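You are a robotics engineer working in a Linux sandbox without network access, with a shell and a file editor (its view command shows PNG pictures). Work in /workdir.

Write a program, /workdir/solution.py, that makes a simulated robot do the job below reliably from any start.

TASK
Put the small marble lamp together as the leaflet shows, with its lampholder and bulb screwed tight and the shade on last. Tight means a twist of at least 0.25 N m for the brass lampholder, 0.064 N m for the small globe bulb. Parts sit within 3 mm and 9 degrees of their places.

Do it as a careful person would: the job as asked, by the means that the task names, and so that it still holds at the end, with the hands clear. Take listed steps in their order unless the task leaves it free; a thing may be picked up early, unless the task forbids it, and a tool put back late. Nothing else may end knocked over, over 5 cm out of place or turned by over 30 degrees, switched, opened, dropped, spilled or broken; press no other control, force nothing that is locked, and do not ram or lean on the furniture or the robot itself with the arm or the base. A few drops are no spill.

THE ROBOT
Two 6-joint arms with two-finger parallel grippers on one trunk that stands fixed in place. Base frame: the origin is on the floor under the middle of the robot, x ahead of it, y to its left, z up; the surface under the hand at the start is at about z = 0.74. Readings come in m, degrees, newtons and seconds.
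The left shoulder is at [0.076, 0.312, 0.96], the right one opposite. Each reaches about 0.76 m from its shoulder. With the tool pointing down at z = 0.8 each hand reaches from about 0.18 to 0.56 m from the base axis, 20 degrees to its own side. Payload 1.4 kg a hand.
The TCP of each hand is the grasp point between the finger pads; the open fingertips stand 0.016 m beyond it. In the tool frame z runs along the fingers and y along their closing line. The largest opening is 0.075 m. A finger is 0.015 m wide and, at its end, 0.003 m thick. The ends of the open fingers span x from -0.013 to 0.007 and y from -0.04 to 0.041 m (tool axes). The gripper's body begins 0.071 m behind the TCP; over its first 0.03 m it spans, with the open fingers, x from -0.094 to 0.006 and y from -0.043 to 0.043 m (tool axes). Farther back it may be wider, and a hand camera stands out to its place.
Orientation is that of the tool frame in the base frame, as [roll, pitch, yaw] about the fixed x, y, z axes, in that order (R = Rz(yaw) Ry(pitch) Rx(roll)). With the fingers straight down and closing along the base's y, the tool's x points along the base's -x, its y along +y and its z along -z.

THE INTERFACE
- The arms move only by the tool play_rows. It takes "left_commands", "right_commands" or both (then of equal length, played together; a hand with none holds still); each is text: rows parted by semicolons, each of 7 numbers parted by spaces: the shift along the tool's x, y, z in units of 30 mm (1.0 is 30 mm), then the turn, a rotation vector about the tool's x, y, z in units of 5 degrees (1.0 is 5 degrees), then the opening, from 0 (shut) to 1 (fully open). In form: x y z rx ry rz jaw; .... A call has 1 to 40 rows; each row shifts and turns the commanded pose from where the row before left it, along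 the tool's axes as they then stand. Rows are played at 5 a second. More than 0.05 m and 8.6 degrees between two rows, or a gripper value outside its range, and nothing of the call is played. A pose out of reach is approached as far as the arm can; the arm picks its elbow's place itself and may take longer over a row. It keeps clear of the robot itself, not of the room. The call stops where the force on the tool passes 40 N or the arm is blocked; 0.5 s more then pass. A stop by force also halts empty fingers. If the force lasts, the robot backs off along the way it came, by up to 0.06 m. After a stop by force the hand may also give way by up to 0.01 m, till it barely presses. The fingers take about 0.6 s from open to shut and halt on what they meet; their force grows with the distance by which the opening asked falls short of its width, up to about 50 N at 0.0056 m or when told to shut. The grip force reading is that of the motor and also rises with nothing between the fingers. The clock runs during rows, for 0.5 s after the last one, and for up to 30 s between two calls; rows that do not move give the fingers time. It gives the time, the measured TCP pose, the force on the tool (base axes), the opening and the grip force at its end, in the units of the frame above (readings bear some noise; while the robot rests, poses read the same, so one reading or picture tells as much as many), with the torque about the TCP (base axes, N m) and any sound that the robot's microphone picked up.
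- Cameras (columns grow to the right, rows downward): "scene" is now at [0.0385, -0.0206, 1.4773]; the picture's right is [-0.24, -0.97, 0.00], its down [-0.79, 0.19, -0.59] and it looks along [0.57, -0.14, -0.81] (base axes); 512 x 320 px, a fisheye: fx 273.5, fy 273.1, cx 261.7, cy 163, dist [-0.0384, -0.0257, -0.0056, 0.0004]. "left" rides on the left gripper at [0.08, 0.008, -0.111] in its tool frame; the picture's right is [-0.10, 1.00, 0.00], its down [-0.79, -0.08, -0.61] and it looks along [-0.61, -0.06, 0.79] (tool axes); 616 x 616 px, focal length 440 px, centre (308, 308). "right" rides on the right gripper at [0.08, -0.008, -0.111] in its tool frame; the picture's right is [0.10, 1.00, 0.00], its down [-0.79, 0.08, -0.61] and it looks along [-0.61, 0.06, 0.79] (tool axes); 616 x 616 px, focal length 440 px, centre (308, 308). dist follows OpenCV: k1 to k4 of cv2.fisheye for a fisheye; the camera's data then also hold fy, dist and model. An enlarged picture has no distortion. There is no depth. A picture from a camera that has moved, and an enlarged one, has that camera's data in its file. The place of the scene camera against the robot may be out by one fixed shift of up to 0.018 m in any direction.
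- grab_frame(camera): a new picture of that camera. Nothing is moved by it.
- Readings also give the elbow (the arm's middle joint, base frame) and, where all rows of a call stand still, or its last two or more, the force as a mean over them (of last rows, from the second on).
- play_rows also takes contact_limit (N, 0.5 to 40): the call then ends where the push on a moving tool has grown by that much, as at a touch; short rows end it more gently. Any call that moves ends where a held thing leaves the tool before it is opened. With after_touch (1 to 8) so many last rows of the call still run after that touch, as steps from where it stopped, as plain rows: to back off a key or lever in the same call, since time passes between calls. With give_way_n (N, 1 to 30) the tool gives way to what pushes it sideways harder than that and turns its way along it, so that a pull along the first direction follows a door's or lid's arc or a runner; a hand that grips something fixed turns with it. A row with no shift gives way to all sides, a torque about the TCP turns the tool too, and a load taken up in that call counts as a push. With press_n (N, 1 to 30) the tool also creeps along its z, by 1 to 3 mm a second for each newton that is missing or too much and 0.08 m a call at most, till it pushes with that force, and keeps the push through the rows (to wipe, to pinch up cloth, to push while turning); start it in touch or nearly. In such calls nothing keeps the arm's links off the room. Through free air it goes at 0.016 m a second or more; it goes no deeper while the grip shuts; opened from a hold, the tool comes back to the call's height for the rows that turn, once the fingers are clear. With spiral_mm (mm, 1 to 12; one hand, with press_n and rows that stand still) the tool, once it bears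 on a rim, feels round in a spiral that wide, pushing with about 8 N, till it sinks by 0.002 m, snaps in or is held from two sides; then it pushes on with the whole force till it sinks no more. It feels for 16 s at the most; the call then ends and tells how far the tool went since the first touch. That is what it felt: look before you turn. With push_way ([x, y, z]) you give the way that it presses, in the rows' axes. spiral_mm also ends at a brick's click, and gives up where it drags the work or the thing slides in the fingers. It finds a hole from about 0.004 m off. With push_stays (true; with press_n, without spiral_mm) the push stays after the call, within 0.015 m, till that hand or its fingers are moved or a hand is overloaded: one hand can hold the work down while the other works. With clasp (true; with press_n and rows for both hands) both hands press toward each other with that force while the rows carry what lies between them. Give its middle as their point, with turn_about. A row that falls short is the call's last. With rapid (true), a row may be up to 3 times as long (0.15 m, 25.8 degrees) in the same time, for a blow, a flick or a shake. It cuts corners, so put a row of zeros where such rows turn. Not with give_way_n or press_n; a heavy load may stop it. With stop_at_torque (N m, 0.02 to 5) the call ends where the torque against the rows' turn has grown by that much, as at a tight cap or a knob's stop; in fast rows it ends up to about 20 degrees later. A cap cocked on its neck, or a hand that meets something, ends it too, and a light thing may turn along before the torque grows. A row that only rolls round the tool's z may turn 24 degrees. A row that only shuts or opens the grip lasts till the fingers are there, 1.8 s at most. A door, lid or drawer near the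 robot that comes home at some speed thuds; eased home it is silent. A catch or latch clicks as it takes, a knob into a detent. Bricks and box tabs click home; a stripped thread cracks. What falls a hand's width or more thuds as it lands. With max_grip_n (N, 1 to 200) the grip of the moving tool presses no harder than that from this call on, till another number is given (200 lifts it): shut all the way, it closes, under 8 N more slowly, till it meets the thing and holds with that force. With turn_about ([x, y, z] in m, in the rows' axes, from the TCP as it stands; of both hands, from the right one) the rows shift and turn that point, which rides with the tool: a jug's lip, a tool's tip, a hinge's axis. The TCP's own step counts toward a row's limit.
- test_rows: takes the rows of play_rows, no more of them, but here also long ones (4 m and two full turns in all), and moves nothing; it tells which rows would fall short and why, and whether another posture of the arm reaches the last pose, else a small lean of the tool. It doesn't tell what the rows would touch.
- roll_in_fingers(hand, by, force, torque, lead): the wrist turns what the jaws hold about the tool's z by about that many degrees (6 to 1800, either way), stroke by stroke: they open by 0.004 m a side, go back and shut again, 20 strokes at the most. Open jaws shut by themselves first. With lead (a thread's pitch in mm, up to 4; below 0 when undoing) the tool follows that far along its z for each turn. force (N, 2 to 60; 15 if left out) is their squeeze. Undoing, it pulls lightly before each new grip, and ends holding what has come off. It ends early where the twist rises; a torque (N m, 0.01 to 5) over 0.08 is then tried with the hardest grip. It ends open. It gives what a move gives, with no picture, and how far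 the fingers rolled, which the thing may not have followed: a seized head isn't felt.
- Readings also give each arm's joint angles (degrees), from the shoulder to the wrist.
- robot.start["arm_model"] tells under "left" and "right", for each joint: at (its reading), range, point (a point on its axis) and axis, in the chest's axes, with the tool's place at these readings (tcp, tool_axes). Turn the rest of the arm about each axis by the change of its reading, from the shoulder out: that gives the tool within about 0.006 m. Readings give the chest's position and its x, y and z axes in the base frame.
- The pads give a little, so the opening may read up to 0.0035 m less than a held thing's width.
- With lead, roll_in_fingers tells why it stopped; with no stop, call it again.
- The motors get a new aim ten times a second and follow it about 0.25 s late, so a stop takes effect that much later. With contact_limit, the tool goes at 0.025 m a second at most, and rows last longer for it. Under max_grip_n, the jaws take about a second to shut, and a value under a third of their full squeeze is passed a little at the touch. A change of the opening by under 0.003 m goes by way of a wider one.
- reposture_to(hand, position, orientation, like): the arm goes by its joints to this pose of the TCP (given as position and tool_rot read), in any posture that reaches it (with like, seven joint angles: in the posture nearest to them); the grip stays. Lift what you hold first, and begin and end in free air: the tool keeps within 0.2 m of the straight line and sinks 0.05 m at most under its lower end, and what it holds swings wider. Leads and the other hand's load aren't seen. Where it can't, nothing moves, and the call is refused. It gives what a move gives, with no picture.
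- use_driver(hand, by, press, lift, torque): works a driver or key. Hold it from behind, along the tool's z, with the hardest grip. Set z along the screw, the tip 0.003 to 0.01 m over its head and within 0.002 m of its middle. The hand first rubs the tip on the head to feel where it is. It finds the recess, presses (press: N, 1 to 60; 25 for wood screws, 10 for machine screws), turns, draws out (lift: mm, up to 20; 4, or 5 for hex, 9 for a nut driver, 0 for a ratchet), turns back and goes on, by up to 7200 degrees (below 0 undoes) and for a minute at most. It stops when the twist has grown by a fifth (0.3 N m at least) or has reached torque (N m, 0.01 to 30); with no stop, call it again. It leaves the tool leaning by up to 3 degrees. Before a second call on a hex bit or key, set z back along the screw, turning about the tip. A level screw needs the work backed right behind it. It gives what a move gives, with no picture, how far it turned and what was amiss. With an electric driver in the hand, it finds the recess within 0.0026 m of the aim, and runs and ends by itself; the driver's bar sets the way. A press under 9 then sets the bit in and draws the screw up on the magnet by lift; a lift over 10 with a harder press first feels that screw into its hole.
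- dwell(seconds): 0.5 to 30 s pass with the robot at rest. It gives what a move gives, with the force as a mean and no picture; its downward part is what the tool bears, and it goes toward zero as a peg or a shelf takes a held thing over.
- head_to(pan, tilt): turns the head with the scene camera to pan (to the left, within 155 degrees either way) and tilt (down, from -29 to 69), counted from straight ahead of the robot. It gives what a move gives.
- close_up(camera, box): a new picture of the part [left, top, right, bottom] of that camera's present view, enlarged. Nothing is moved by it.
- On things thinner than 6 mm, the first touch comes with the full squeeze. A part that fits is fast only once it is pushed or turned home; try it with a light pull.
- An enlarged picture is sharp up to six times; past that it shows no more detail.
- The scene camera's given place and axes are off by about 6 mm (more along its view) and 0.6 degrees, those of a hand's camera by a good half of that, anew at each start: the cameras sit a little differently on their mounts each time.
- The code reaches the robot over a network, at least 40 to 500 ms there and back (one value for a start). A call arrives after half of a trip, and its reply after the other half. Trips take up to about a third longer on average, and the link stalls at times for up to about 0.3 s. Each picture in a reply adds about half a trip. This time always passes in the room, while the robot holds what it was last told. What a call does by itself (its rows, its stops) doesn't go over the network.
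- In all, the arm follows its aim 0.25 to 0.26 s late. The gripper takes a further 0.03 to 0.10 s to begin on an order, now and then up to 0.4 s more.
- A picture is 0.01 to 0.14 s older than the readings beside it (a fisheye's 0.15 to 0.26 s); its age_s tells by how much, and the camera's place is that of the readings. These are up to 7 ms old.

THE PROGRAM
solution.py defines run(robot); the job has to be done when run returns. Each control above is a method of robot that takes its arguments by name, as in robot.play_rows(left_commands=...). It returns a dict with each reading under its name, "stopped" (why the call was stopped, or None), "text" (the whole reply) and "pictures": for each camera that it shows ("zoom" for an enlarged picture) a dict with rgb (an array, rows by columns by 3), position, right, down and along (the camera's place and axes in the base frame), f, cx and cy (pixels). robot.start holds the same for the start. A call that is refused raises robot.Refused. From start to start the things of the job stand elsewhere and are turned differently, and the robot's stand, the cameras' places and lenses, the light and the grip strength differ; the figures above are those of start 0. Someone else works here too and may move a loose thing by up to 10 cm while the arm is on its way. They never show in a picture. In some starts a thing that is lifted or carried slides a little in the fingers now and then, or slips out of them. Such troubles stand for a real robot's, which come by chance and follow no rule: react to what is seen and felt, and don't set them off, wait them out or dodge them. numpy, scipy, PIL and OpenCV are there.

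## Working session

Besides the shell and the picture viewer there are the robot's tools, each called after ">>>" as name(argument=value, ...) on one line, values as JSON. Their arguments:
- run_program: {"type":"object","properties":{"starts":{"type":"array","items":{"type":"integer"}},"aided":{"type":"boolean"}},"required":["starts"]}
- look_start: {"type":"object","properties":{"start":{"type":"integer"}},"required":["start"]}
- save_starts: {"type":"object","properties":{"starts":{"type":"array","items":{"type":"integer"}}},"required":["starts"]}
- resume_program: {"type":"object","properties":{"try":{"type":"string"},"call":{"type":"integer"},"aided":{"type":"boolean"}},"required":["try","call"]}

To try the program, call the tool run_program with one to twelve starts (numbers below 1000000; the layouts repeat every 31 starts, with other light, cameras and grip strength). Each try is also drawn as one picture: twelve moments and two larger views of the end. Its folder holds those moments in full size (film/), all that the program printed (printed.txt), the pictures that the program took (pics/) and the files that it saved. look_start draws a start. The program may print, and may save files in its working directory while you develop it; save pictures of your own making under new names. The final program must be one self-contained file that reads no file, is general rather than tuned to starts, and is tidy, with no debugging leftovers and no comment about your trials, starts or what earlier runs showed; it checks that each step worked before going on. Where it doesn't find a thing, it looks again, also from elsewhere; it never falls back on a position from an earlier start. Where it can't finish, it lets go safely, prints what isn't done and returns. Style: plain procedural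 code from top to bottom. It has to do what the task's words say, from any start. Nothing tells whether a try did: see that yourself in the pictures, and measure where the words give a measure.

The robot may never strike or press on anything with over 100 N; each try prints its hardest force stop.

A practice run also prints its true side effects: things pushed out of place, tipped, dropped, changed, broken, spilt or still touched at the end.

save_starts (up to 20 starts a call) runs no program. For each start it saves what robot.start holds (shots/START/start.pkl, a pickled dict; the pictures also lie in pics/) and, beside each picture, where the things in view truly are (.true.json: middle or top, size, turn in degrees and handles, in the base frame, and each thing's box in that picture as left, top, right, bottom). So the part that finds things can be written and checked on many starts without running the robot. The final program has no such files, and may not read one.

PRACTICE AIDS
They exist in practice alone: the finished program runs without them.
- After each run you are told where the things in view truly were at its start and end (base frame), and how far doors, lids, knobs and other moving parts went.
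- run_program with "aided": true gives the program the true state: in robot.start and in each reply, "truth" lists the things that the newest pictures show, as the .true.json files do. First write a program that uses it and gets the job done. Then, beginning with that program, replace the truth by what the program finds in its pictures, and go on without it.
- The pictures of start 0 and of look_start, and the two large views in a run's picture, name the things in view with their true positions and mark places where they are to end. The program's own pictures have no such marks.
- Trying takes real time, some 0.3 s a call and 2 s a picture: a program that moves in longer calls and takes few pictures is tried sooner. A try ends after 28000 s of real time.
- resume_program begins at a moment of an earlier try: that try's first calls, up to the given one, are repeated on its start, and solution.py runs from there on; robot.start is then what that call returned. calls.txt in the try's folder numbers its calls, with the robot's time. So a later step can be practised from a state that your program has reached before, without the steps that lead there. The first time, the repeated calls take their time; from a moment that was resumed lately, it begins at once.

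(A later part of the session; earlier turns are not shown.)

```bash
cd /workdir && cat src/30_vision.py src/35_find.py
```

```text
# ---------------------------------------------------------------- fitting shapes to pictures

def camera_pose(picture):
    axes = np.array([picture["right"], picture["down"], picture["along"]]).T
    return pose(picture["position"], Rotation.from_matrix(axes).as_matrix())


def make_view(picture, correction):
    rgb = np.asarray(picture["rgb"], np.float32)
    mix = np.array([[0.33, 0.34, 0.33], [1.0, -1.0, 0.0], [0.5, 0.5, -1.0]], np.float32)
    read = camera_pose(picture)
    return {"rgb": rgb, "read": read, "T": correction @ read, "f": picture["f"], "arms": [],
            "c": np.array([picture["cx"], picture["cy"]]) - 0.5,
            "tone": cv2.GaussianBlur(rgb @ mix.T, (0, 0), 0.8), "level": cv2.blur(rgb.mean(2), (21, 21)) + 25}


def project(view, points):
    local = apply(inv(view["T"]), points)
    return view["c"] + view["f"] * local[..., :2] / np.maximum(local[..., 2:], 1e-3)


def sample(image, pixels):
    pixels = pixels.astype(np.float32)
    return cv2.remap(image, pixels[..., 0], pixels[..., 1], cv2.INTER_LINEAR, borderMode=cv2.BORDER_REPLICATE)


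def in_picture(view, pixels, border=3):
    return ((pixels > border) & (pixels < np.array(view["rgb"].shape[1::-1]) - border)).all(-1)


def hidden(eye, points, bodies):
    """Which of the points lie behind a piece of one of the bodies."""
    out = np.zeros(len(points), bool)
    for body in bodies:
        back = inv(body["T"])
        start = apply(back, points)
        way = apply(back, eye) - start
        along = unit(way)
        for piece in body["shape"]:
            if not piece["hides"]:
                continue
            off = piece["middle"] - start
            near = np.flatnonzero(~out & ((off ** 2).sum(1) - (off * along).sum(1) ** 2 < piece["radius"] ** 2))
            if not len(near):
                continue
            height = start[near] @ piece["planes"][:, :3].T + piece["planes"][:, 3] + 0.15 * MM
            rate = way[near] @ piece["planes"][:, :3].T + 1e-12
            cut = -height / rate
            out[near] = np.where(rate < 0, cut, 0).max(1).clip(0) < np.where(rate > 0, cut, 1).min(1).clip(None, 1)
    return out


def behind_arms(view, points):
    return hidden(np.zeros(3), apply(inv(view["T"]), points), view["arms"])


def outline(view, body, bodies, spacing=5.0):
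    """Points on the body's visible edges, about spacing pixels apart, and the edges' directions."""
    edges = np.concatenate([piece["edges"] for piece in body["shape"]])
    eye = view["T"][:3, 3]
    sight = unit(apply(inv(body["T"]), eye) - edges[:, 0])
    first, second = (sight * edges[:, 2]).sum(1), (sight * edges[:, 3]).sum(1)
    crease = ((edges[:, 2] * edges[:, 3]).sum(1) < 0.8) & (np.minimum(first, second) > 0.05)
    edges = edges[(first * second < 0) | crease]
    a, b = apply(body["T"], edges[:, 0]), apply(body["T"], edges[:, 1])
    length = np.linalg.norm(project(view, a) - project(view, b), axis=1).clip(1e-6, 3000)
    ends = np.cumsum(length)
    marks = np.arange(spacing / 2, length.sum(), spacing)
    k = np.searchsorted(ends, marks).clip(0, len(ends) - 1)
    points = b[k] + (a[k] - b[k]) * ((ends[k] - marks) / length[k])[:, None]
    keep = in_picture(view, project(view, points))
    keep[keep] = ~behind_arms(view, points[keep])
    keep[keep] = ~hidden(eye, points[keep], [body] + [other for other in bodies if other is not body])
    return points[keep], unit(b - a)[k][keep]


def edge_pixels(view, points, ways):
    pixels = project(view, points)
    along = unit(project(view, points + ways * 1e-4) - pixels)
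    return pixels, along, along[:, ::-1] * [1, -1]


def edge_offsets(view, pixels, along, across, reach):
    """For each model edge point: how far off the likeliest picture edge lies, and how clear it is (0 to 1)."""
    steps = np.arange(-int(2 * reach) - 3, int(2 * reach) + 4)
    line = pixels[:, None] + steps[None, :, None] * across[:, None]
    strips = [sample(view["tone"], line + s * along[:, None]) for s in (-2, 0, 2)]
    mean = sum(strips) / 3
    slope = np.linalg.norm(mean[:, 2:] - mean[:, :-2], axis=2) / 2
    askew = np.linalg.norm(strips[2] - strips[0], axis=2)[:, 2:-2] / 4
    before, here, after = slope[:, :-2], slope[:, 1:-1], slope[:, 2:]
    strength = here / sample(view["level"], line[:, 2:-2])
    clear = strength ** 2 / (strength ** 2 + 0.03 ** 2) * (here >= before) * (here > after) * (askew < 0.5 * here)
    best = (clear * strength ** 0.3 * np.exp(-0.5 * (steps[2:-2] / reach) ** 2)).argmax(1)
    at = np.arange(len(pixels)), best
    fine = 0.5 * (after[at] - before[at]) / np.maximum(2 * here[at] - before[at] - after[at], 1e-6)
    return steps[2:-2][best] + fine.clip(-0.5, 0.5), clear[at]


def edge_field(tone, level, blur):
    """Edge strength as a two-channel picture: cosine and sine of twice the edge's angle."""
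    gx, gy = (cv2.Sobel(tone, cv2.CV_32F, *order) / (8 * level[..., None]) for order in ((1, 0), (0, 1)))
    xx, yy, xy = (gx * gx).sum(2), (gy * gy).sum(2), (gx * gy).sum(2)
    scale = cv2.dilate(xx + yy, np.ones((5, 5), np.uint8)) + 0.03 ** 2
    return cv2.GaussianBlur(np.dstack([(xx - yy) / scale, 2 * xy / scale]), (0, 0), blur)


def best_shift(view, points, ways, reach):
    """The shift in the picture, up to reach pixels, that lays the model's edges best on the picture's."""
    reach = int(min(reach, 200) / 2) + 1
    if "field" not in view:
        view["field"] = np.pad(edge_field(view["tone"], view["level"], 2.0)[::2, ::2], ((102, 102), (102, 102), (0, 0)))
    pixels, _, across = edge_pixels(view, points, ways)
    score = np.zeros((2 * reach + 1, 2 * reach + 1), np.float32)
    for (u, v), (nx, ny) in zip(np.round(pixels / 2).astype(int) + 102, across.tolist()):
        window = view["field"][v - reach:v + reach + 1, u - reach:u + reach + 1]
        score += window[..., 0] * (nx * nx - ny * ny) + window[..., 1] * (2 * nx * ny)
    far = np.linspace(-1, 1, 2 * reach + 1) ** 2
    score *= 1 - 0.12 * (far[:, None] + far)
    v, u = np.unravel_index(score.argmax(), score.shape)
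    return score[v, u] / (len(points) + 5), 2.0 * np.array([u - reach, v - reach])


def firmness(shift, turn, axes=np.eye(3)):
    """Information matrix of a twist known to within these spreads (mm, degrees) along the given axes."""
    spread = np.r_[np.broadcast_to(shift, 3) * MM, np.broadcast_to(turn, 3) * DEG]
    both = np.kron(np.eye(2), axes)
    return both @ np.diag(spread ** -2.0) @ both.T


def support(view, body, bodies):
    """The share of the body's visible outline that the picture bears out, and the number of points on it."""
    points, ways = outline(view, body, bodies)
    if len(points) < 5:
        return 0.0, 0
    slack = max(1.3, 0.5 * MM * view["f"] / np.linalg.norm(points.mean(0) - view["T"][:3, 3]))
    offset, clear = edge_offsets(view, *edge_pixels(view, points, ways), slack)
    return float(np.mean(np.minimum(2 * clear, 1) * (np.abs(offset) < slack))), len(points)


def adjust(views, bodies, screens, ties, about, reaches=(6, 4, 3, 2, 1.5)):
    """Move cameras and bodies till the bodies' edges lie on the pictures' edges.

    Each tie (thing, anchor, start, information) lets a camera or body move, and draws it toward its
    start pose, which rides with the anchor if there is one. Screens only hide what lies behind them.
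    Returns the covariance of the tied things' twists.
    """
    slot = {id(tie[0]): slice(6 * k, 6 * k + 6) for k, tie in enumerate(ties)}
    size = 6 * len(ties)
    prior = np.zeros((size, size))
    for thing, anchor, _, information in ties:
        rows = np.eye(size)[slot[id(thing)]] - (0 if anchor is None else np.eye(size)[slot[id(anchor)]])
        prior += rows.T @ information @ rows
    for reach in reaches:
        rows, offsets, weights, slacks = [np.zeros((0, size))], [[]], [[]], [[]]
        for view in views:
            for body in bodies:
                points, ways = outline(view, body, bodies + screens)
                if not len(points):
                    continue
                pixels, along, across = edge_pixels(view, points, ways)
                local = apply(inv(view["T"]), points)
                scale = view["f"] / local[:, 2]
                slack = np.maximum(1, 0.25 * MM * scale)
                offset, clear = edge_offsets(view, pixels, along, across, max(reach, 1.5 * slack.mean()))
                push = np.c_[across, -(across * local[:, :2]).sum(1) / local[:, 2]] @ view["T"][:3, :3].T
                push = np.c_[push, np.cross(points - about, push)] * scale[:, None]
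                row = np.zeros((len(points), size))
                for thing, sign in ((body, 1), (view, -1)):
                    if id(thing) in slot:
                        row[:, slot[id(thing)]] = sign * push
                rows.append(row)
                offsets.append(offset)
                weights.append(clear / (1.5 * slack) ** 2)
                slacks.append(slack)
        J, offset, weight, slack = (np.concatenate(part) for part in (rows, offsets, weights, slacks))
        moved = np.concatenate([twist_between(start, thing["T"], about) for thing, _, start, _ in ties])
        step = np.zeros(size)
        for width in (1.0, 0.7, 0.5, 0.4, 0.4):
            w = weight / (1 + ((offset - J @ step) / (width * np.maximum(reach, 2 * slack))) ** 2) ** 2
            normal = prior + (J.T * w) @ J
            step = np.linalg.solve(normal, J.T @ (w * offset) - prior @ moved)
        for thing, _, _, _ in ties:
            thing["T"] = twisted(thing["T"], step[slot[id(thing)]], about)
    return np.linalg.inv(normal)


def swing_camera(view, bodies, screens, angle):
    """Coarsely turn the camera, by up to this angle, so that the bodies show where the picture has them."""
    start, tries = view["T"], []
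    for roll in np.arange(-int(angle / (2 * DEG)), int(angle / (2 * DEG)) + 1) * 2 * DEG:
        view["T"] = start @ upright([0, 0, 0], roll)
        points, ways = (np.concatenate(part) for part in zip(*[outline(view, b, bodies + screens, 8) for b in bodies]))
        if len(points):
            score, shift = best_shift(view, points, ways, angle * view["f"])
            tries.append((score * (1 - 0.1 * (roll / angle) ** 2), view["T"], project(view, points).mean(0), shift))
    view["T"] = start
    if tries:
        _, T, middle, shift = max(tries, key=lambda entry: entry[0])
        was, now = (unit(np.r_[pixel - view["c"], view["f"]]) for pixel in (middle, middle + shift))
        view["T"] = T @ pose(R=rot(np.cross(now, was)))



# ---------------------------------------------------------------- finding things on the table

COLOUR = {"leaflet": "paper", "foot": "white", "shade": "linen", "tray": "yellow", "holder": "brass", "ring": "yellow",
          "taper": "white", "flared": "white", "bulb": "white", "green": "green", "band": "brass"}
YAWS = {"leaflet": range(-28, 29, 4), "tray": range(-90, 90, 6), "foot": range(-45, 45, 5),
        "shade": [0], "holder": [0], "ring": [0], "bulb": [0]}
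FLAT = 0.01


def mosaic(views):
    """One wide view from enlarged pictures that the scene camera took from the same place."""
    f, size = 900.0, (1500, 720)
    rgb = np.zeros((*size[::-1], 3), np.float32)
    for view in sorted(views, key=lambda v: v["f"]):
        scale = f / view["f"]
        warp = np.c_[np.eye(2) * scale, np.array(size) / 2 - 0.5 - scale * view["c"]]
        inside = cv2.warpAffine(np.ones(view["rgb"].shape[:2], np.float32), warp, size) > 0.999
        rgb[inside] = cv2.warpAffine(view["rgb"], warp, size)[inside]
    read = views[0]["read"]
    picture = {"rgb": rgb, "position": read[:3, 3], "right": read[:3, 0], "down": read[:3, 1], "along": read[:3, 2],
               "f": f, "cx": size[0] / 2, "cy": size[1] / 2}
    return make_view(picture, views[0]["T"] @ inv(read))


def table_grid(step):
    x, y = np.meshgrid(np.arange(0.15, 0.86, step), np.arange(-0.6, 0.6, step), indexing="ij")
    return np.dstack([x, y, np.full_like(x, TABLE)])


def colour_masks(view):
    """Which pixels show which material, judged against the table's colour. Glare is told by its soft borders."""
    pixels = project(view, table_grid(0.01)[8:45, 20:-20])
    table = np.median(sample(view["rgb"], pixels)[in_picture(view, pixels)], axis=0)
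    around = cv2.medianBlur(view["rgb"][::4, ::4].astype(np.uint8), 51)
    here, around = (np.log((rgb + 4.0) / (table + 4)) for rgb in
                    (cv2.GaussianBlur(view["rgb"], (0, 0), 1), cv2.resize(around, view["rgb"].shape[1::-1])))
    glare = (np.abs(here - around).max(2) < 0.14) & (around[..., 1] < 0.35)
    red, yellow, light = here[..., 0] - here[..., 1], here[..., 1] - here[..., 2], here[..., 1]
    return {"white": (red < -0.07) & (red > -0.25) & (yellow < -0.08) & (light > -0.1) & ~glare,
            "paper": (red < -0.07) & (light > 0.3),
            "linen": (red < -0.035) & (red > -0.14) & (yellow > -0.03) & (yellow < 0.13) & (light > 0),
            "yellow": (yellow > 0.12) & (light > -0.2),
            "brass": (yellow > 0.28 + (around[..., 1] - around[..., 2]).clip(-0.06, 0)) & (light > -0.3),
            "green": (red < -0.23) & (light > -1)}


def silhouette(view, bodies):
    mask = np.zeros(view["rgb"].shape[:2], np.uint8)
    for body in bodies:
        for piece in body["shape"]:
            points = apply(body["T"], piece["points"])
            if piece["hides"] and apply(inv(view["T"]), points)[:, 2].min() > 0.01:
                cv2.fillConvexPoly(mask, cv2.convexHull(project(view, points).round().astype(np.int32)), 1)
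    return mask


def grown(mask, pixels):
    return cv2.dilate(mask, np.ones((2 * pixels + 1, 2 * pixels + 1), np.uint8)) > 0


def middle_of(body):
    points = np.concatenate([piece["points"] for piece in body["shape"]])
    return apply(body["T"], (points.min(0) + points.max(0)) / 2)


def width_of(body):
    return max(np.ptp(piece["points"][:, 1]) for piece in body["shape"])


def levels_of(body):
    return np.concatenate([apply(body["T"], piece["points"])[:, 2] for piece in body["shape"]])


def resting(shape, tilt):
    """The pose in which the shape rests on the origin at this tilt (degrees)."""
    body = {"shape": shape, "T": pose(R=rot([0, tilt * DEG, 0]))}
    return pose([-middle_of(body)[0], 0, -levels_of(body).min()]) @ body["T"] if tilt else body["T"]


def height_of(body):
    return body["T"][2, 3] - TABLE


def slid(view, T, point, shift):
    """The pose moved on its level so that this point of it shifts by so many pixels."""
    ray = view["T"][:3, :3] @ np.r_[project(view, point) + shift - view["c"], view["f"]]
    eye = view["T"][:3, 3]
    return pose(eye + ray * (point[2] - eye[2]) / ray[2] - point) @ T


def coloured(view, body, screens, colours):
    """The share of the body's visible patch that has its colour; a hidden body passes."""
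    inside = (silhouette(view, [body]) > 0) & ~grown(silhouette(view, screens), 2)
    return ((inside & colours[COLOUR[body["kind"]]]).sum() + 20) / (inside.sum() + 20)


def likeness(view, body, screens, colour):
    """How well both the edges and the coloured patch bear the body out (0 to 1)."""
    free = ~grown(silhouette(view, screens), 3)
    inside = silhouette(view, [body])
    patch = colour & free & grown(inside, 11)
    inside = (inside > 0) & free
    share, count = support(view, body, screens)
    return share * min(count / 25, 1) * (patch & inside).sum() / ((patch | inside).sum() + 60)


def lay_on(view, body, screens, turns, reach):
    """Slide the body on its level by up to reach, trying these turns, till it lies best on the picture's edges."""
    middle, tries = middle_of(body), []
    pixels = reach * view["f"] / np.linalg.norm(middle - view["T"][:3, 3])
    for turn in turns:
        T = twisted(body["T"], np.r_[0, 0, 0, UP * turn], middle)
        points, ways = outline(view, dict(body, T=T), screens)
        if len(points):
            score, shift = best_shift(view, points, ways, pixels)
            tries.append((score, slid(view, T, points.mean(0), shift)))
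    if tries:
        body["T"] = max(tries, key=lambda entry: entry[0])[1]
        level = firmness([10, 10, FLAT], [FLAT, FLAT, 8 if len(turns) > 1 else FLAT])
        adjust([view], [body], screens, [(body, None, body["T"], level)], middle_of(body))


def candidates(view, kind, colour, count):
    """Places on the table where a patch of that colour, and of a fitting size, shows as such a thing would."""
    points = max((piece["points"] for piece in SHAPES[kind]), key=lambda p: np.ptp(p[:, 1]))
    width, grid = min(np.ptp(points[:, 1]), 0.2), table_grid(0.004)
    pixels = project(view, grid + UP * points[:, 2].mean())
    covered = sample(colour.astype(np.uint8), pixels) * in_picture(view, pixels)
    narrow, wide = (cv2.GaussianBlur(covered.astype(np.float32), (0, 0), width / span) for span in (0.012, 0.005))
    share, patches, places = narrow - wide, cv2.connectedComponents(covered)[1], []
    while len(places) < count and share.max() > 0.08:
        best = np.unravel_index(share.argmax(), share.shape)
        places.append(grid[best])
        share[np.linalg.norm(grid - grid[best], axis=2) < 0.8 * width] = 0
        share[grown((patches == patches[best]).astype(np.uint8), 2)] *= 0.7
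    return places


def find(view, colours, kind, shape, known, tilt):
    """The best match, with its likeness, for a thing of this kind at this tilt that the known things don't explain."""
    arms = [dict(body, T=view["T"] @ body["T"]) for body in view["arms"]]
    colour = colours[COLOUR[kind]] & ~grown(silhouette(view, known + arms), 3)
    yaws = np.array(range(0, 360, 10) if tilt % 180 else YAWS.get(kind, range(-45, 45, 9))) * DEG
    best = {"likeness": 0}
    for place in candidates(view, kind, colour, 3 if tilt or kind == "leaflet" else 6):
        thing = {"kind": kind, "shape": shape}
        for reach in (0.12, 0.03) if kind in ("leaflet", "tray", "shade", "foot") else (0.03,):
            thing["T"] = pose(place) @ resting(shape, tilt)
            lay_on(view, thing, known, yaws, reach)
            place = thing["T"][:3, 3]
        thing["likeness"] = likeness(view, thing, known, colour)
        best = max(best, thing, key=lambda entry: entry["likeness"])
    return best
```

```bash
cd /workdir && cat src/40_arm.py src/50_motion.py
```

```text
# ---------------------------------------------------------------- the arm's geometry

JOINT_LOW = np.array([-148, -88, 2, -88, -88, -118]) * DEG
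JOINT_HIGH = np.array([148, 118, 175, 88, 88, 118]) * DEG


def joints_for(hand, T):
    """Joint angles for tool poses, the points (base, shoulder, elbow, wrist, hand's root) and the joints' axes."""
    p, x, z = T[..., :3, 3], T[..., :3, 0], T[..., :3, 2]
    base = np.array([0.06, 0.3 * SIDE[hand], 0.96]) + 0 * p
    root = p - 0.044 * x - 0.1663 * z
    out = unit((root - base) * [1, 1, 0])
    side = np.cross(UP, out)
    swing = (z * side).sum(-1)
    link = unit(z - swing[..., None] * side)
    wrist, shoulder = root - 0.074 * link, base + 0.02 * out
    ahead, above = ((wrist - shoulder) * out).sum(-1), (wrist - shoulder)[..., 2]
    span, upper, fore = np.hypot(ahead, above), 0.264, np.hypot(0.245, 0.06)
    lift = np.arctan2(ahead, above) - np.arccos(np.clip((upper ** 2 + span ** 2 - fore ** 2) / (2 * upper * span), -1, 1))
    bend = np.arccos(np.clip((span ** 2 - upper ** 2 - fore ** 2) / (2 * upper * fore), -1, 1)) + np.arctan2(0.06, 0.245)
    pitch = wrap(np.arctan2((link * out).sum(-1), link[..., 2]) - lift - bend)
    hinge = np.cross(link, side)
    roll = np.arctan2((np.cross(-hinge, x) * z).sum(-1), -(hinge * x).sum(-1))
    elbow = shoulder + upper * (np.sin(lift)[..., None] * out + np.cos(lift)[..., None] * UP)
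    angles = np.stack([np.arctan2(out[..., 1], out[..., 0]), lift, bend, pitch, np.arcsin(swing.clip(-1, 1)), roll], -1)
    return angles, np.stack([base, shoulder, elbow, wrist, root, root], -2), np.stack([UP + 0 * p, side, side, side, hinge, z], -2)


def joint_room(hand, T):
    """How far the nearest joint is from its end, or the elbow from being stretched out."""
    angles = joints_for(hand, T)[0]
    return np.minimum(np.minimum(angles - JOINT_LOW, JOINT_HIGH - angles).min(-1), (angles[..., 2] - 24 * DEG) / 2)


def finger_shape(side):
    levels = [(17, -7, 4), (-14, -31, 10), (-38, -44, 20), (-71, -94, 28)]
    return [solid([(x, side * y, z) for z, far, thick in pair for x in (far, 7) for y in (-0.3, thick)])
            for pair in zip(levels, levels[1:])]


def finger_lines(side):
    """A finger's outline as the hand's own camera sees it."""
    return [wire(*[(6, side * y, z) for y, z in ((0.5, 16), (2, 16), (3, 13.7), (8.6, -14), (18.7, -38))]),
            wire((-5.5, 0, 15.2), (-13, 0, 7.5), (-27, 0, -11), (-40, 0, -35))]


FINGERS = [finger_shape(1), finger_shape(-1)]
FINGER_LINES = [finger_lines(1), finger_lines(-1)]
PALM = [box((-94, 6), (-50, 50), (-100, -56)), box((-76, -12), (-32, 32), (-200, -100))]
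STICK = [box((-12, 78), (-12, 12), (-126, -112)), box((74, 102), (-20, 20), (-135, -107))]
LINKS = [[square((70, -35), (70, 300))],
         [solid([(x, y, z) for z, top in ((-35, -90), (285, -35)) for x in (top, 35) for y in (-35, 35)])],
         [square((70, -35), (70, 110)), box((-85, -30), (-32, 32), (42, 106))]]
TRUNK = {"shape": [box((-200, 150), (-400, 400), (860, 890))], "T": np.eye(4)}
CAMERA = np.array([0.08, 0, -0.111])


def fingers_at(T, opening, shapes=FINGERS):
    return [{"shape": shape, "T": T @ pose([0, side * opening / 2, 0])} for shape, side in zip(shapes, (1, -1))]


def hand_bodies(T, opening):
    return [{"shape": PALM, "T": T}] + fingers_at(T, opening)


def arm_bodies(hand, T, opening):
    _, points, axes = joints_for(hand, T)
    ways = unit(points[2:5] - points[1:4])
    links = [{"shape": shape, "T": pose(p, np.c_[np.cross(axes[1], z), axes[1], z])}
             for shape, p, z in zip(LINKS, points[1:4], ways)]
    return hand_bodies(T, opening) + [{"shape": STICK, "T": T}] + links


def hand_balls(opening):
    """Balls (x, y, z, radius) that fill the hand, in the tool's frame."""
    fingers = [(x, side * (opening / MM / 2 + r), z, r) for side in (1, -1)
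               for z, far, r, n in ((14, -5, 2, 3), (5, -13, 2.7, 4), (-6, -20, 3.6, 4), (-18, -27, 5, 4),
                                    (-32, -32, 8, 3), (-50, -70, 12, 4)) for x in np.linspace(6 - r, far, n)]
    palm = [(x, y, -80, 18) for x in (-10, -44, -78) for y in (-36, -12, 12, 36)]
    body = [(-44, 0, z, 40) for z in (-110, -140, -170)]
    camera = [(x, 0, -119, 10) for x in (10, 30, 50, 70)] + [(88, y, -121, 15) for y in (-8, 8)]
    return np.array(fingers + palm + body + camera) * MM


def clearance(centres, radii, bodies):
    """For each set of balls, the least gap to the bodies; gaps over 5 cm aren't told apart."""
    gaps = np.full(centres.shape[:-1], 0.05) + radii
    for body in bodies:
        local = apply(inv(body["T"]), centres)
        for piece in body["shape"]:
            if piece["hides"]:
                near = ((local - piece["middle"]) ** 2).sum(-1) < (piece["radius"] + gaps) ** 2
                planes = piece["planes"]
                gaps[near] = np.minimum(gaps[near], (local[near] @ planes[:, :3].T + planes[:, 3]).max(-1))
    return (gaps - radii).min(-1)


def room(hand, poses, balls, bodies):
    """The arm's gap to the bodies at each pose; below zero also where it can't get there."""
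    poses = np.asarray(poses)
    _, points, axes = joints_for(hand, poses)
    links = [points[:, k] + share * (points[:, k + 1] - points[:, k]) for k, share in
             ((1, 0.7), (2, 0), (2, 0.25), (2, 0.5), (2, 0.75), (3, 0), (3, 0.5))] + [points[:, 4] + 0.055 * axes[:, 4]]
    centres = np.concatenate([poses[:, None, :3, 3] + balls[:, :3] @ poses[:, :3, :3].transpose(0, 2, 1),
                              np.stack(links, 1)], 1)
    radii = np.r_[balls[:, 3], np.full(len(links), 0.045)]
    bulky = radii > 0.009
    table = (centres[:, bulky, 2] - radii[bulky]).min(1) - TABLE
    beyond = (centres - TRUNK["shape"][0]["points"].max(0)).clip(0)
    trunk = (np.hypot(beyond[..., 0], beyond[..., 2]) - radii).min(1) - 0.018
    camera = poses[:, :3, 3] + poses[:, :3, :3] @ CAMERA
    upper_arm = points[:, 1:2] + np.linspace(-0.4, 1, 15)[:, None] * (points[:, 2:3] - points[:, 1:2])
    own = np.linalg.norm(upper_arm - camera[:, None], axis=2).min(1) - 0.075
    gap = np.min([clearance(centres, radii, bodies), table, trunk], axis=0)
    return np.where((joint_room(hand, poses) > 0) & (own > 0), gap, -1.0)


def jacobian(hand, T, about):
    _, points, axes = joints_for(hand, T)
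    return np.vstack([np.cross(axes, about - points).T, axes.T])


def error_model(hand, T, load, about):
    """The twist about a point that each unknown error of the arm gives to its camera.

    The errors are: joint offsets, joint scales, joint sag under weight, the place of the whole arm,
    a remainder that holds only near the present pose and, last, the camera's place on the hand.
    """
    def shifted(point, axes=np.eye(3)):
        return np.block([[axes, np.cross(axes.T, about - point).T], [np.zeros((3, 3)), axes]])

    angles, points, axes = joints_for(hand, T)
    J = jacobian(hand, T, about)
    weights = [(15, points[1:3].mean(0)), (10, points[2:4].mean(0)), (4.5, points[3:5].mean(0)), (4, points[4]),
               (7, apply(T, [-0.042, 0, -0.085])), (load, T[:3, 3])]
    torques = [sum(np.cross(at - points[j], -UP * weight) @ axes[j] for weight, at in weights[j - 1:]) for j in range(1, 5)]
    return np.hstack([J, J * (angles - [0, 0.4, 1.8, 0.6, 0, 0]), J[:, 1:5] * torques, shifted(points[0]),
                      shifted(T[:3, 3]), shifted(apply(T, CAMERA), T[:3, :3])])


ERROR_SPREAD = np.r_[[2.2 * DEG] * 6, [0.6 * DEG] * 6, np.array([0.1, 0.1, 0.6, 1]) * DEG,
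                     np.array([15, 15, 6]) * MM, np.array([0.4, 0.4, 0.8]) * DEG,
                     [1.2 * MM] * 3, [0.3 * DEG] * 3, [4 * MM] * 3, [0.45 * DEG] * 3]
NEARBY, MOUNT = slice(-12, -6), slice(-6, None)


# ---------------------------------------------------------------- moving

FULL_OPENING = 0.075
JOINT_STIFFNESS = np.array([80.0, 80.0, 80.0, 10.0, 10.0, 10.0])
JOINT_FRICTION = np.array([0.2, 0.35, 0.35, 0.05, 0.03, 0.03])


def read_pose(reply, hand):
    turn = Rotation.from_euler("xyz", reply[hand + "_tool_rot"], degrees=True)
    return pose(reply[hand + "_position"], turn.as_matrix())


def new_arm(hand, reply):
    """An arm's state. Its aim is where it should read; its command also makes up for the load that it bears."""
    T = read_pose(reply, hand)
    return {"name": hand, "read": T, "aim": T, "command": T, "opening": reply[hand + "_opening"], "jaw": FULL_OPENING,
            "held": None, "hold": None, "load": 0.0, "twist": 0.0, "stopped": False, "calibrated": False,
            "errors": np.zeros(len(ERROR_SPREAD)), "doubt": np.diag(ERROR_SPREAD ** 2)}


def true_pose(arm, read=None):
    """Where the tool really is when it reads so, as far as the pictures have taught."""
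    read = arm["read"] if read is None else read
    twist = error_model(arm["name"], read, arm["load"], read[:3, 3])[:, :-6] @ arm["errors"][:-6]
    return twisted(read, twist, read[:3, 3])


def reading_for(arm, T):
    read = T
    for _ in range(3):
        read = read @ inv(true_pose(arm, read)) @ T
    return read


def take_readings(arm, reply):
    read = read_pose(reply, arm["name"])
    moved = twist_between(arm["read"], read, read[:3, 3])
    keep = np.ones(len(ERROR_SPREAD))
    keep[NEARBY] = np.exp(-np.linalg.norm(moved[:3]) / 0.3 - np.linalg.norm(moved[3:]) - 0.005)
    arm["errors"] = arm["errors"] * keep
    arm["doubt"] = arm["doubt"] * np.outer(keep, keep) + np.diag((1 - keep ** 2) * ERROR_SPREAD ** 2)
    arm["read"], arm["opening"], arm["twist"] = read, reply[arm["name"] + "_opening"], reply[arm["name"] + "_torque"][2]
    if arm["held"]:
        arm["held"]["T"] = true_pose(arm) @ arm["grip"]


def load_point(arm, T):
    return middle_of(dict(arm["held"], T=T @ arm["grip"])) if arm["held"] else T[:3, 3]


def command_for(arm, aim):
    torques = jacobian(arm["name"], aim, load_point(arm, aim))[2] * arm["load"]
    return twisted(aim, jacobian(arm["name"], aim, aim[:3, 3]) @ (torques / JOINT_STIFFNESS), aim[:3, 3])


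def felt(arm):
    """The force and torque on the tool beyond its load, from how far the soft joints are off their command."""
    hand, read = arm["name"], arm["read"]
    J = jacobian(hand, read, load_point(arm, read))
    torques = JOINT_STIFFNESS * (joints_for(hand, read)[0] - joints_for(hand, arm["command"])[0]) + J[2] * arm["load"]
    weighted = J / JOINT_FRICTION ** 2
    return np.linalg.solve(weighted @ J.T + np.diag(np.array([3, 3, 5, 0.15, 0.15, 0.5]) ** -2), weighted @ torques)


def rows_to(arm, commands):
    """Rows in whole tenths of a millimetre and of a degree, and the command that they add up to."""
    rows, now = [], arm["command"]
    for goal in commands:
        way = inv(now) @ goal
        count = int(max(np.linalg.norm(way[:3, 3]) / 0.04, np.linalg.norm(rotvec(way[:3, :3])) / (8 * DEG))) + 1
        for left in range(count, 0, -1):
            way = inv(now) @ goal
            shift, turn = (way[:3, 3] / left).round(4), (rotvec(way[:3, :3]) / left / DEG).round(1)
            rows.append(" ".join(f"{number:.5f}" for number in (*(shift / 0.03), *(turn / 5), arm["jaw"] / FULL_OPENING)))
            now = now @ pose(shift, rot(turn * DEG))
    return rows, now


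def play(w, arm, aims, **options):
    """Take the arm through these aims. Returns why it stopped short, if it did."""
    rows, command = rows_to(arm, [command_for(arm, aim) for aim in aims])
    for first in range(0, len(rows), 40):
        reply = w["robot"].play_rows(**{arm["name"] + "_commands": ";".join(rows[first:first + 40])}, **options)
        for hand in HANDS:
            take_readings(w[hand], reply)
        if reply["stopped"] or "out of reach" in reply["text"]:
            arm["aim"], arm["command"], arm["stopped"] = arm["read"], arm["read"], True
            return reply["stopped"] or "out of reach"
    arm["aim"], arm["command"] = aims[-1], command
    return None


def move(w, arm, aims, **options):
    stop = play(w, arm, aims, **options)
    if stop:
        raise RuntimeError(f"the {arm['name']} arm stopped: {stop}")


def way_to(arm, goal):
    now = true_pose(arm)
    return twist_between(now, goal, now[:3, 3])


def steer(w, arm, twist):
    """Shift the aim by what it takes to move the real tool by this twist."""
    now, count = true_pose(arm), int(np.linalg.norm(twist[:3]) / 0.015) + 1
    move(w, arm, [reading_for(arm, twisted(now, twist * (k + 1) / count, now[:3, 3])) @ inv(arm["read"]) @ arm["aim"]
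                  for k in range(count)])


def settle(w, arm, goal, within=0.9 * MM):
    """In free air, work off what friction leaves between the tool and its goal."""
    for gain in (1.0, 0.9, 0.7, 0.7, 0.5, 0.5):
        way = way_to(arm, goal)
        if np.linalg.norm(way[:3]) < within and np.linalg.norm(way[3:]) < within / 0.075:
            return
        steer(w, arm, gain * way)


def lower(w, arm, goal, step, guided=False, force=2.5):
    """Go straight down to the goal, or till the tool rests on something. Returns the height that is left.

    A guided tool is held on its line by what it carries, so it isn't steered sideways.
    """
    for _ in range(int(-way_to(arm, goal)[2] / step) + 12):
        way = way_to(arm, goal)
        if way[2] > -0.5 * MM or felt(arm)[2] > force:
            break
        twist = way * (0 if guided else 0.6)
        twist[2] = max(way[2] - 0.5 * MM, -step)
        steer(w, arm, twist)
    return -way_to(arm, goal)[2]


def lift(w, arm, height):
    steer(w, arm, np.r_[UP * height, 0, 0, 0])


def set_jaw(w, arm, opening, **options):
    arm["jaw"] = float(np.clip(opening, 0, FULL_OPENING))
    move(w, arm, [arm["aim"]] * 2, **options)


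def bear_down(w, arm, force):
    """Leave the held part's weight to what it rests on, and press it down lightly."""
    arm["load"] = -force
    move(w, arm, [arm["read"]])


def let_go(w, arm, opening):
    """Stop pushing but keep any twist, so that nothing is turned back, and open the fingers."""
    arm["held"], arm["load"], arm["aim"] = None, 0.0, pose(arm["read"][:3, 3], arm["aim"][:3, :3])
    set_jaw(w, arm, opening)


def find_command(w, arm):
    """After a stop the command is only roughly known: it lies midway between where the arm rests coming from either side."""
    aim, about, lags = arm["aim"], arm["aim"][:3, 3], []
    for side in (1, -1):
        away = twisted(aim, jacobian(arm["name"], aim, about) @ np.array([1, 1, -1, 2, 2, 2]) * side * DEG, about)
        move(w, arm, [away, away, aim, aim])
        lags.append(twist_between(aim, arm["read"], about))
    arm["aim"], arm["command"] = (twisted(T, np.mean(lags, axis=0), about) for T in (aim, arm["command"]))
    arm["stopped"] = False


def stance_of(hand, T):
    """A pose as bearing, distance and height from the arm's base, heading against that bearing, and slant."""
    out, heading = T[:3, 3] - [0.06, 0.3 * SIDE[hand], 0], yaw_of(T)
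    bearing = np.arctan2(out[1], out[0])
    slant = np.arctan2(T[:2, 2] @ [np.cos(heading), np.sin(heading)], -T[2, 2])
    return np.array([bearing, np.hypot(*out[:2]), out[2], wrap(heading - bearing), slant])


def pose_at(hand, stance):
    bearing, distance, height, heading, slant = stance
    place = [0.06 + distance * np.cos(bearing), 0.3 * SIDE[hand] + distance * np.sin(bearing), height]
    return pose(place, tool_axes(bearing + heading, slant))


def things_but(w, *apart):
    return [thing for thing in w["things"] if not any(thing is one for one in apart)]


def obstacles(w, arm):
    other = w[OTHER[arm["name"]]]
    return things_but(w, arm["held"]) + arm_bodies(other["name"], true_pose(other), other["opening"])


def load_balls(kind, grip):
    points = np.concatenate([piece["points"] for piece in SHAPES[kind] if piece["hides"]])
    points = points[::len(points) // 40 + 1]
    points = np.r_[points, (points + points.mean(0) * [0, 0, 1]) / 2, points * [0, 0, 1]]
    return np.c_[apply(grip, points), np.full(len(points), 4 * MM)]


def detours(start, end):
    """Lists of stances to pass on the way: none, ones over the top, and scattered ones."""
    found = [[]]
    for height in np.arange(max(start[2], end[2]), 1.2, 0.035):
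        for distance in (1.0, 0.45, 0.36, 0.28):
            for calm in (1.0, 0.4):
                found.append([[s[0], min(s[1], distance), height, s[3] * calm, s[4] * calm + (1 - calm) * 45 * DEG]
                              for s in (start, end)])
    scatter = np.random.default_rng(0).normal(size=(150, 2, 5)) * [8 * DEG, 0.05, 0.08, 20 * DEG, 12 * DEG]
    scatter[..., 2] = np.abs(scatter[..., 2])
    return found + list(scatter + [start, end])


def eased(length):
    """Marks from 0 to this length, at most 1 apart and closer together at both ends."""
    count = np.arange(int(length) + 6)
    strides = np.minimum(np.minimum(count, count[::-1]) + 1, 6)
    return np.r_[0, np.cumsum(strides)] * length / strides.sum()


def route(w, arm, goal):
    """Poses along a short way to the goal that keeps well clear of things and of the joints' ends."""
    hand, bodies = arm["name"], obstacles(w, arm)
    balls = hand_balls(max(arm["opening"], arm["jaw"]))
    if arm["held"]:
        balls = np.r_[balls, load_balls(arm["held"]["kind"], arm["grip"])]
    start, end = stance_of(hand, true_pose(arm)), stance_of(hand, goal)
    stride = np.array([3 * DEG, 0.02, 0.02, 5 * DEG, 5 * DEG]) * (0.8 if arm["held"] else 1.1)
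    best = (np.inf, None)
    for detour in detours(start, end):
        stances = np.array([start, *detour, end])
        marks = np.r_[0, np.cumsum(np.abs(np.diff(stances, axis=0) / stride).max(1) + 1e-6)]
        if marks[-1] + 3 > best[0]:
            continue
        steps = eased(marks[-1])
        poses = np.array([pose_at(hand, stance) for stance in np.array([np.interp(steps, marks, s) for s in stances.T]).T])
        joints = joint_room(hand, poses)
        if joints.min() < min(joints[0], joints[-1], 9 * DEG) - 1 * DEG:
            continue
        gaps = room(hand, poses, balls, bodies)
        gaps = np.where((steps < 1) | (steps[::-1] < 0.5), gaps.clip(0), gaps)
        wanted = np.minimum(np.minimum(gaps[0] + 0.004 * steps, gaps[-1] + 0.004 * steps[::-1]), 0.035)
        if (gaps >= np.minimum(wanted / 2, 0.012) - 0.002).all():
            best = min(best, (marks[-1] + (wanted - gaps).max() / (0.4 * MM), poses), key=lambda entry: entry[0])
    if best[1] is None:
        raise RuntimeError(f"the {hand} arm has no free way")
    return [*best[1][1:-1], goal]


def travel(w, arm, goal):
    aims = [reading_for(arm, T) for T in route(w, arm, goal)]
    move(w, arm, aims + aims[-1:])


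def park(w, arm):
    side = SIDE[arm["name"]]
    goal = pose([0.17, 0.56 * side, 0.98], tool_axes(50 * DEG * side, 20 * DEG))
    if np.linalg.norm(way_to(arm, goal)[:3]) > 0.04:
        travel(w, arm, goal)
    if arm["stopped"]:
        find_command(w, arm)
```

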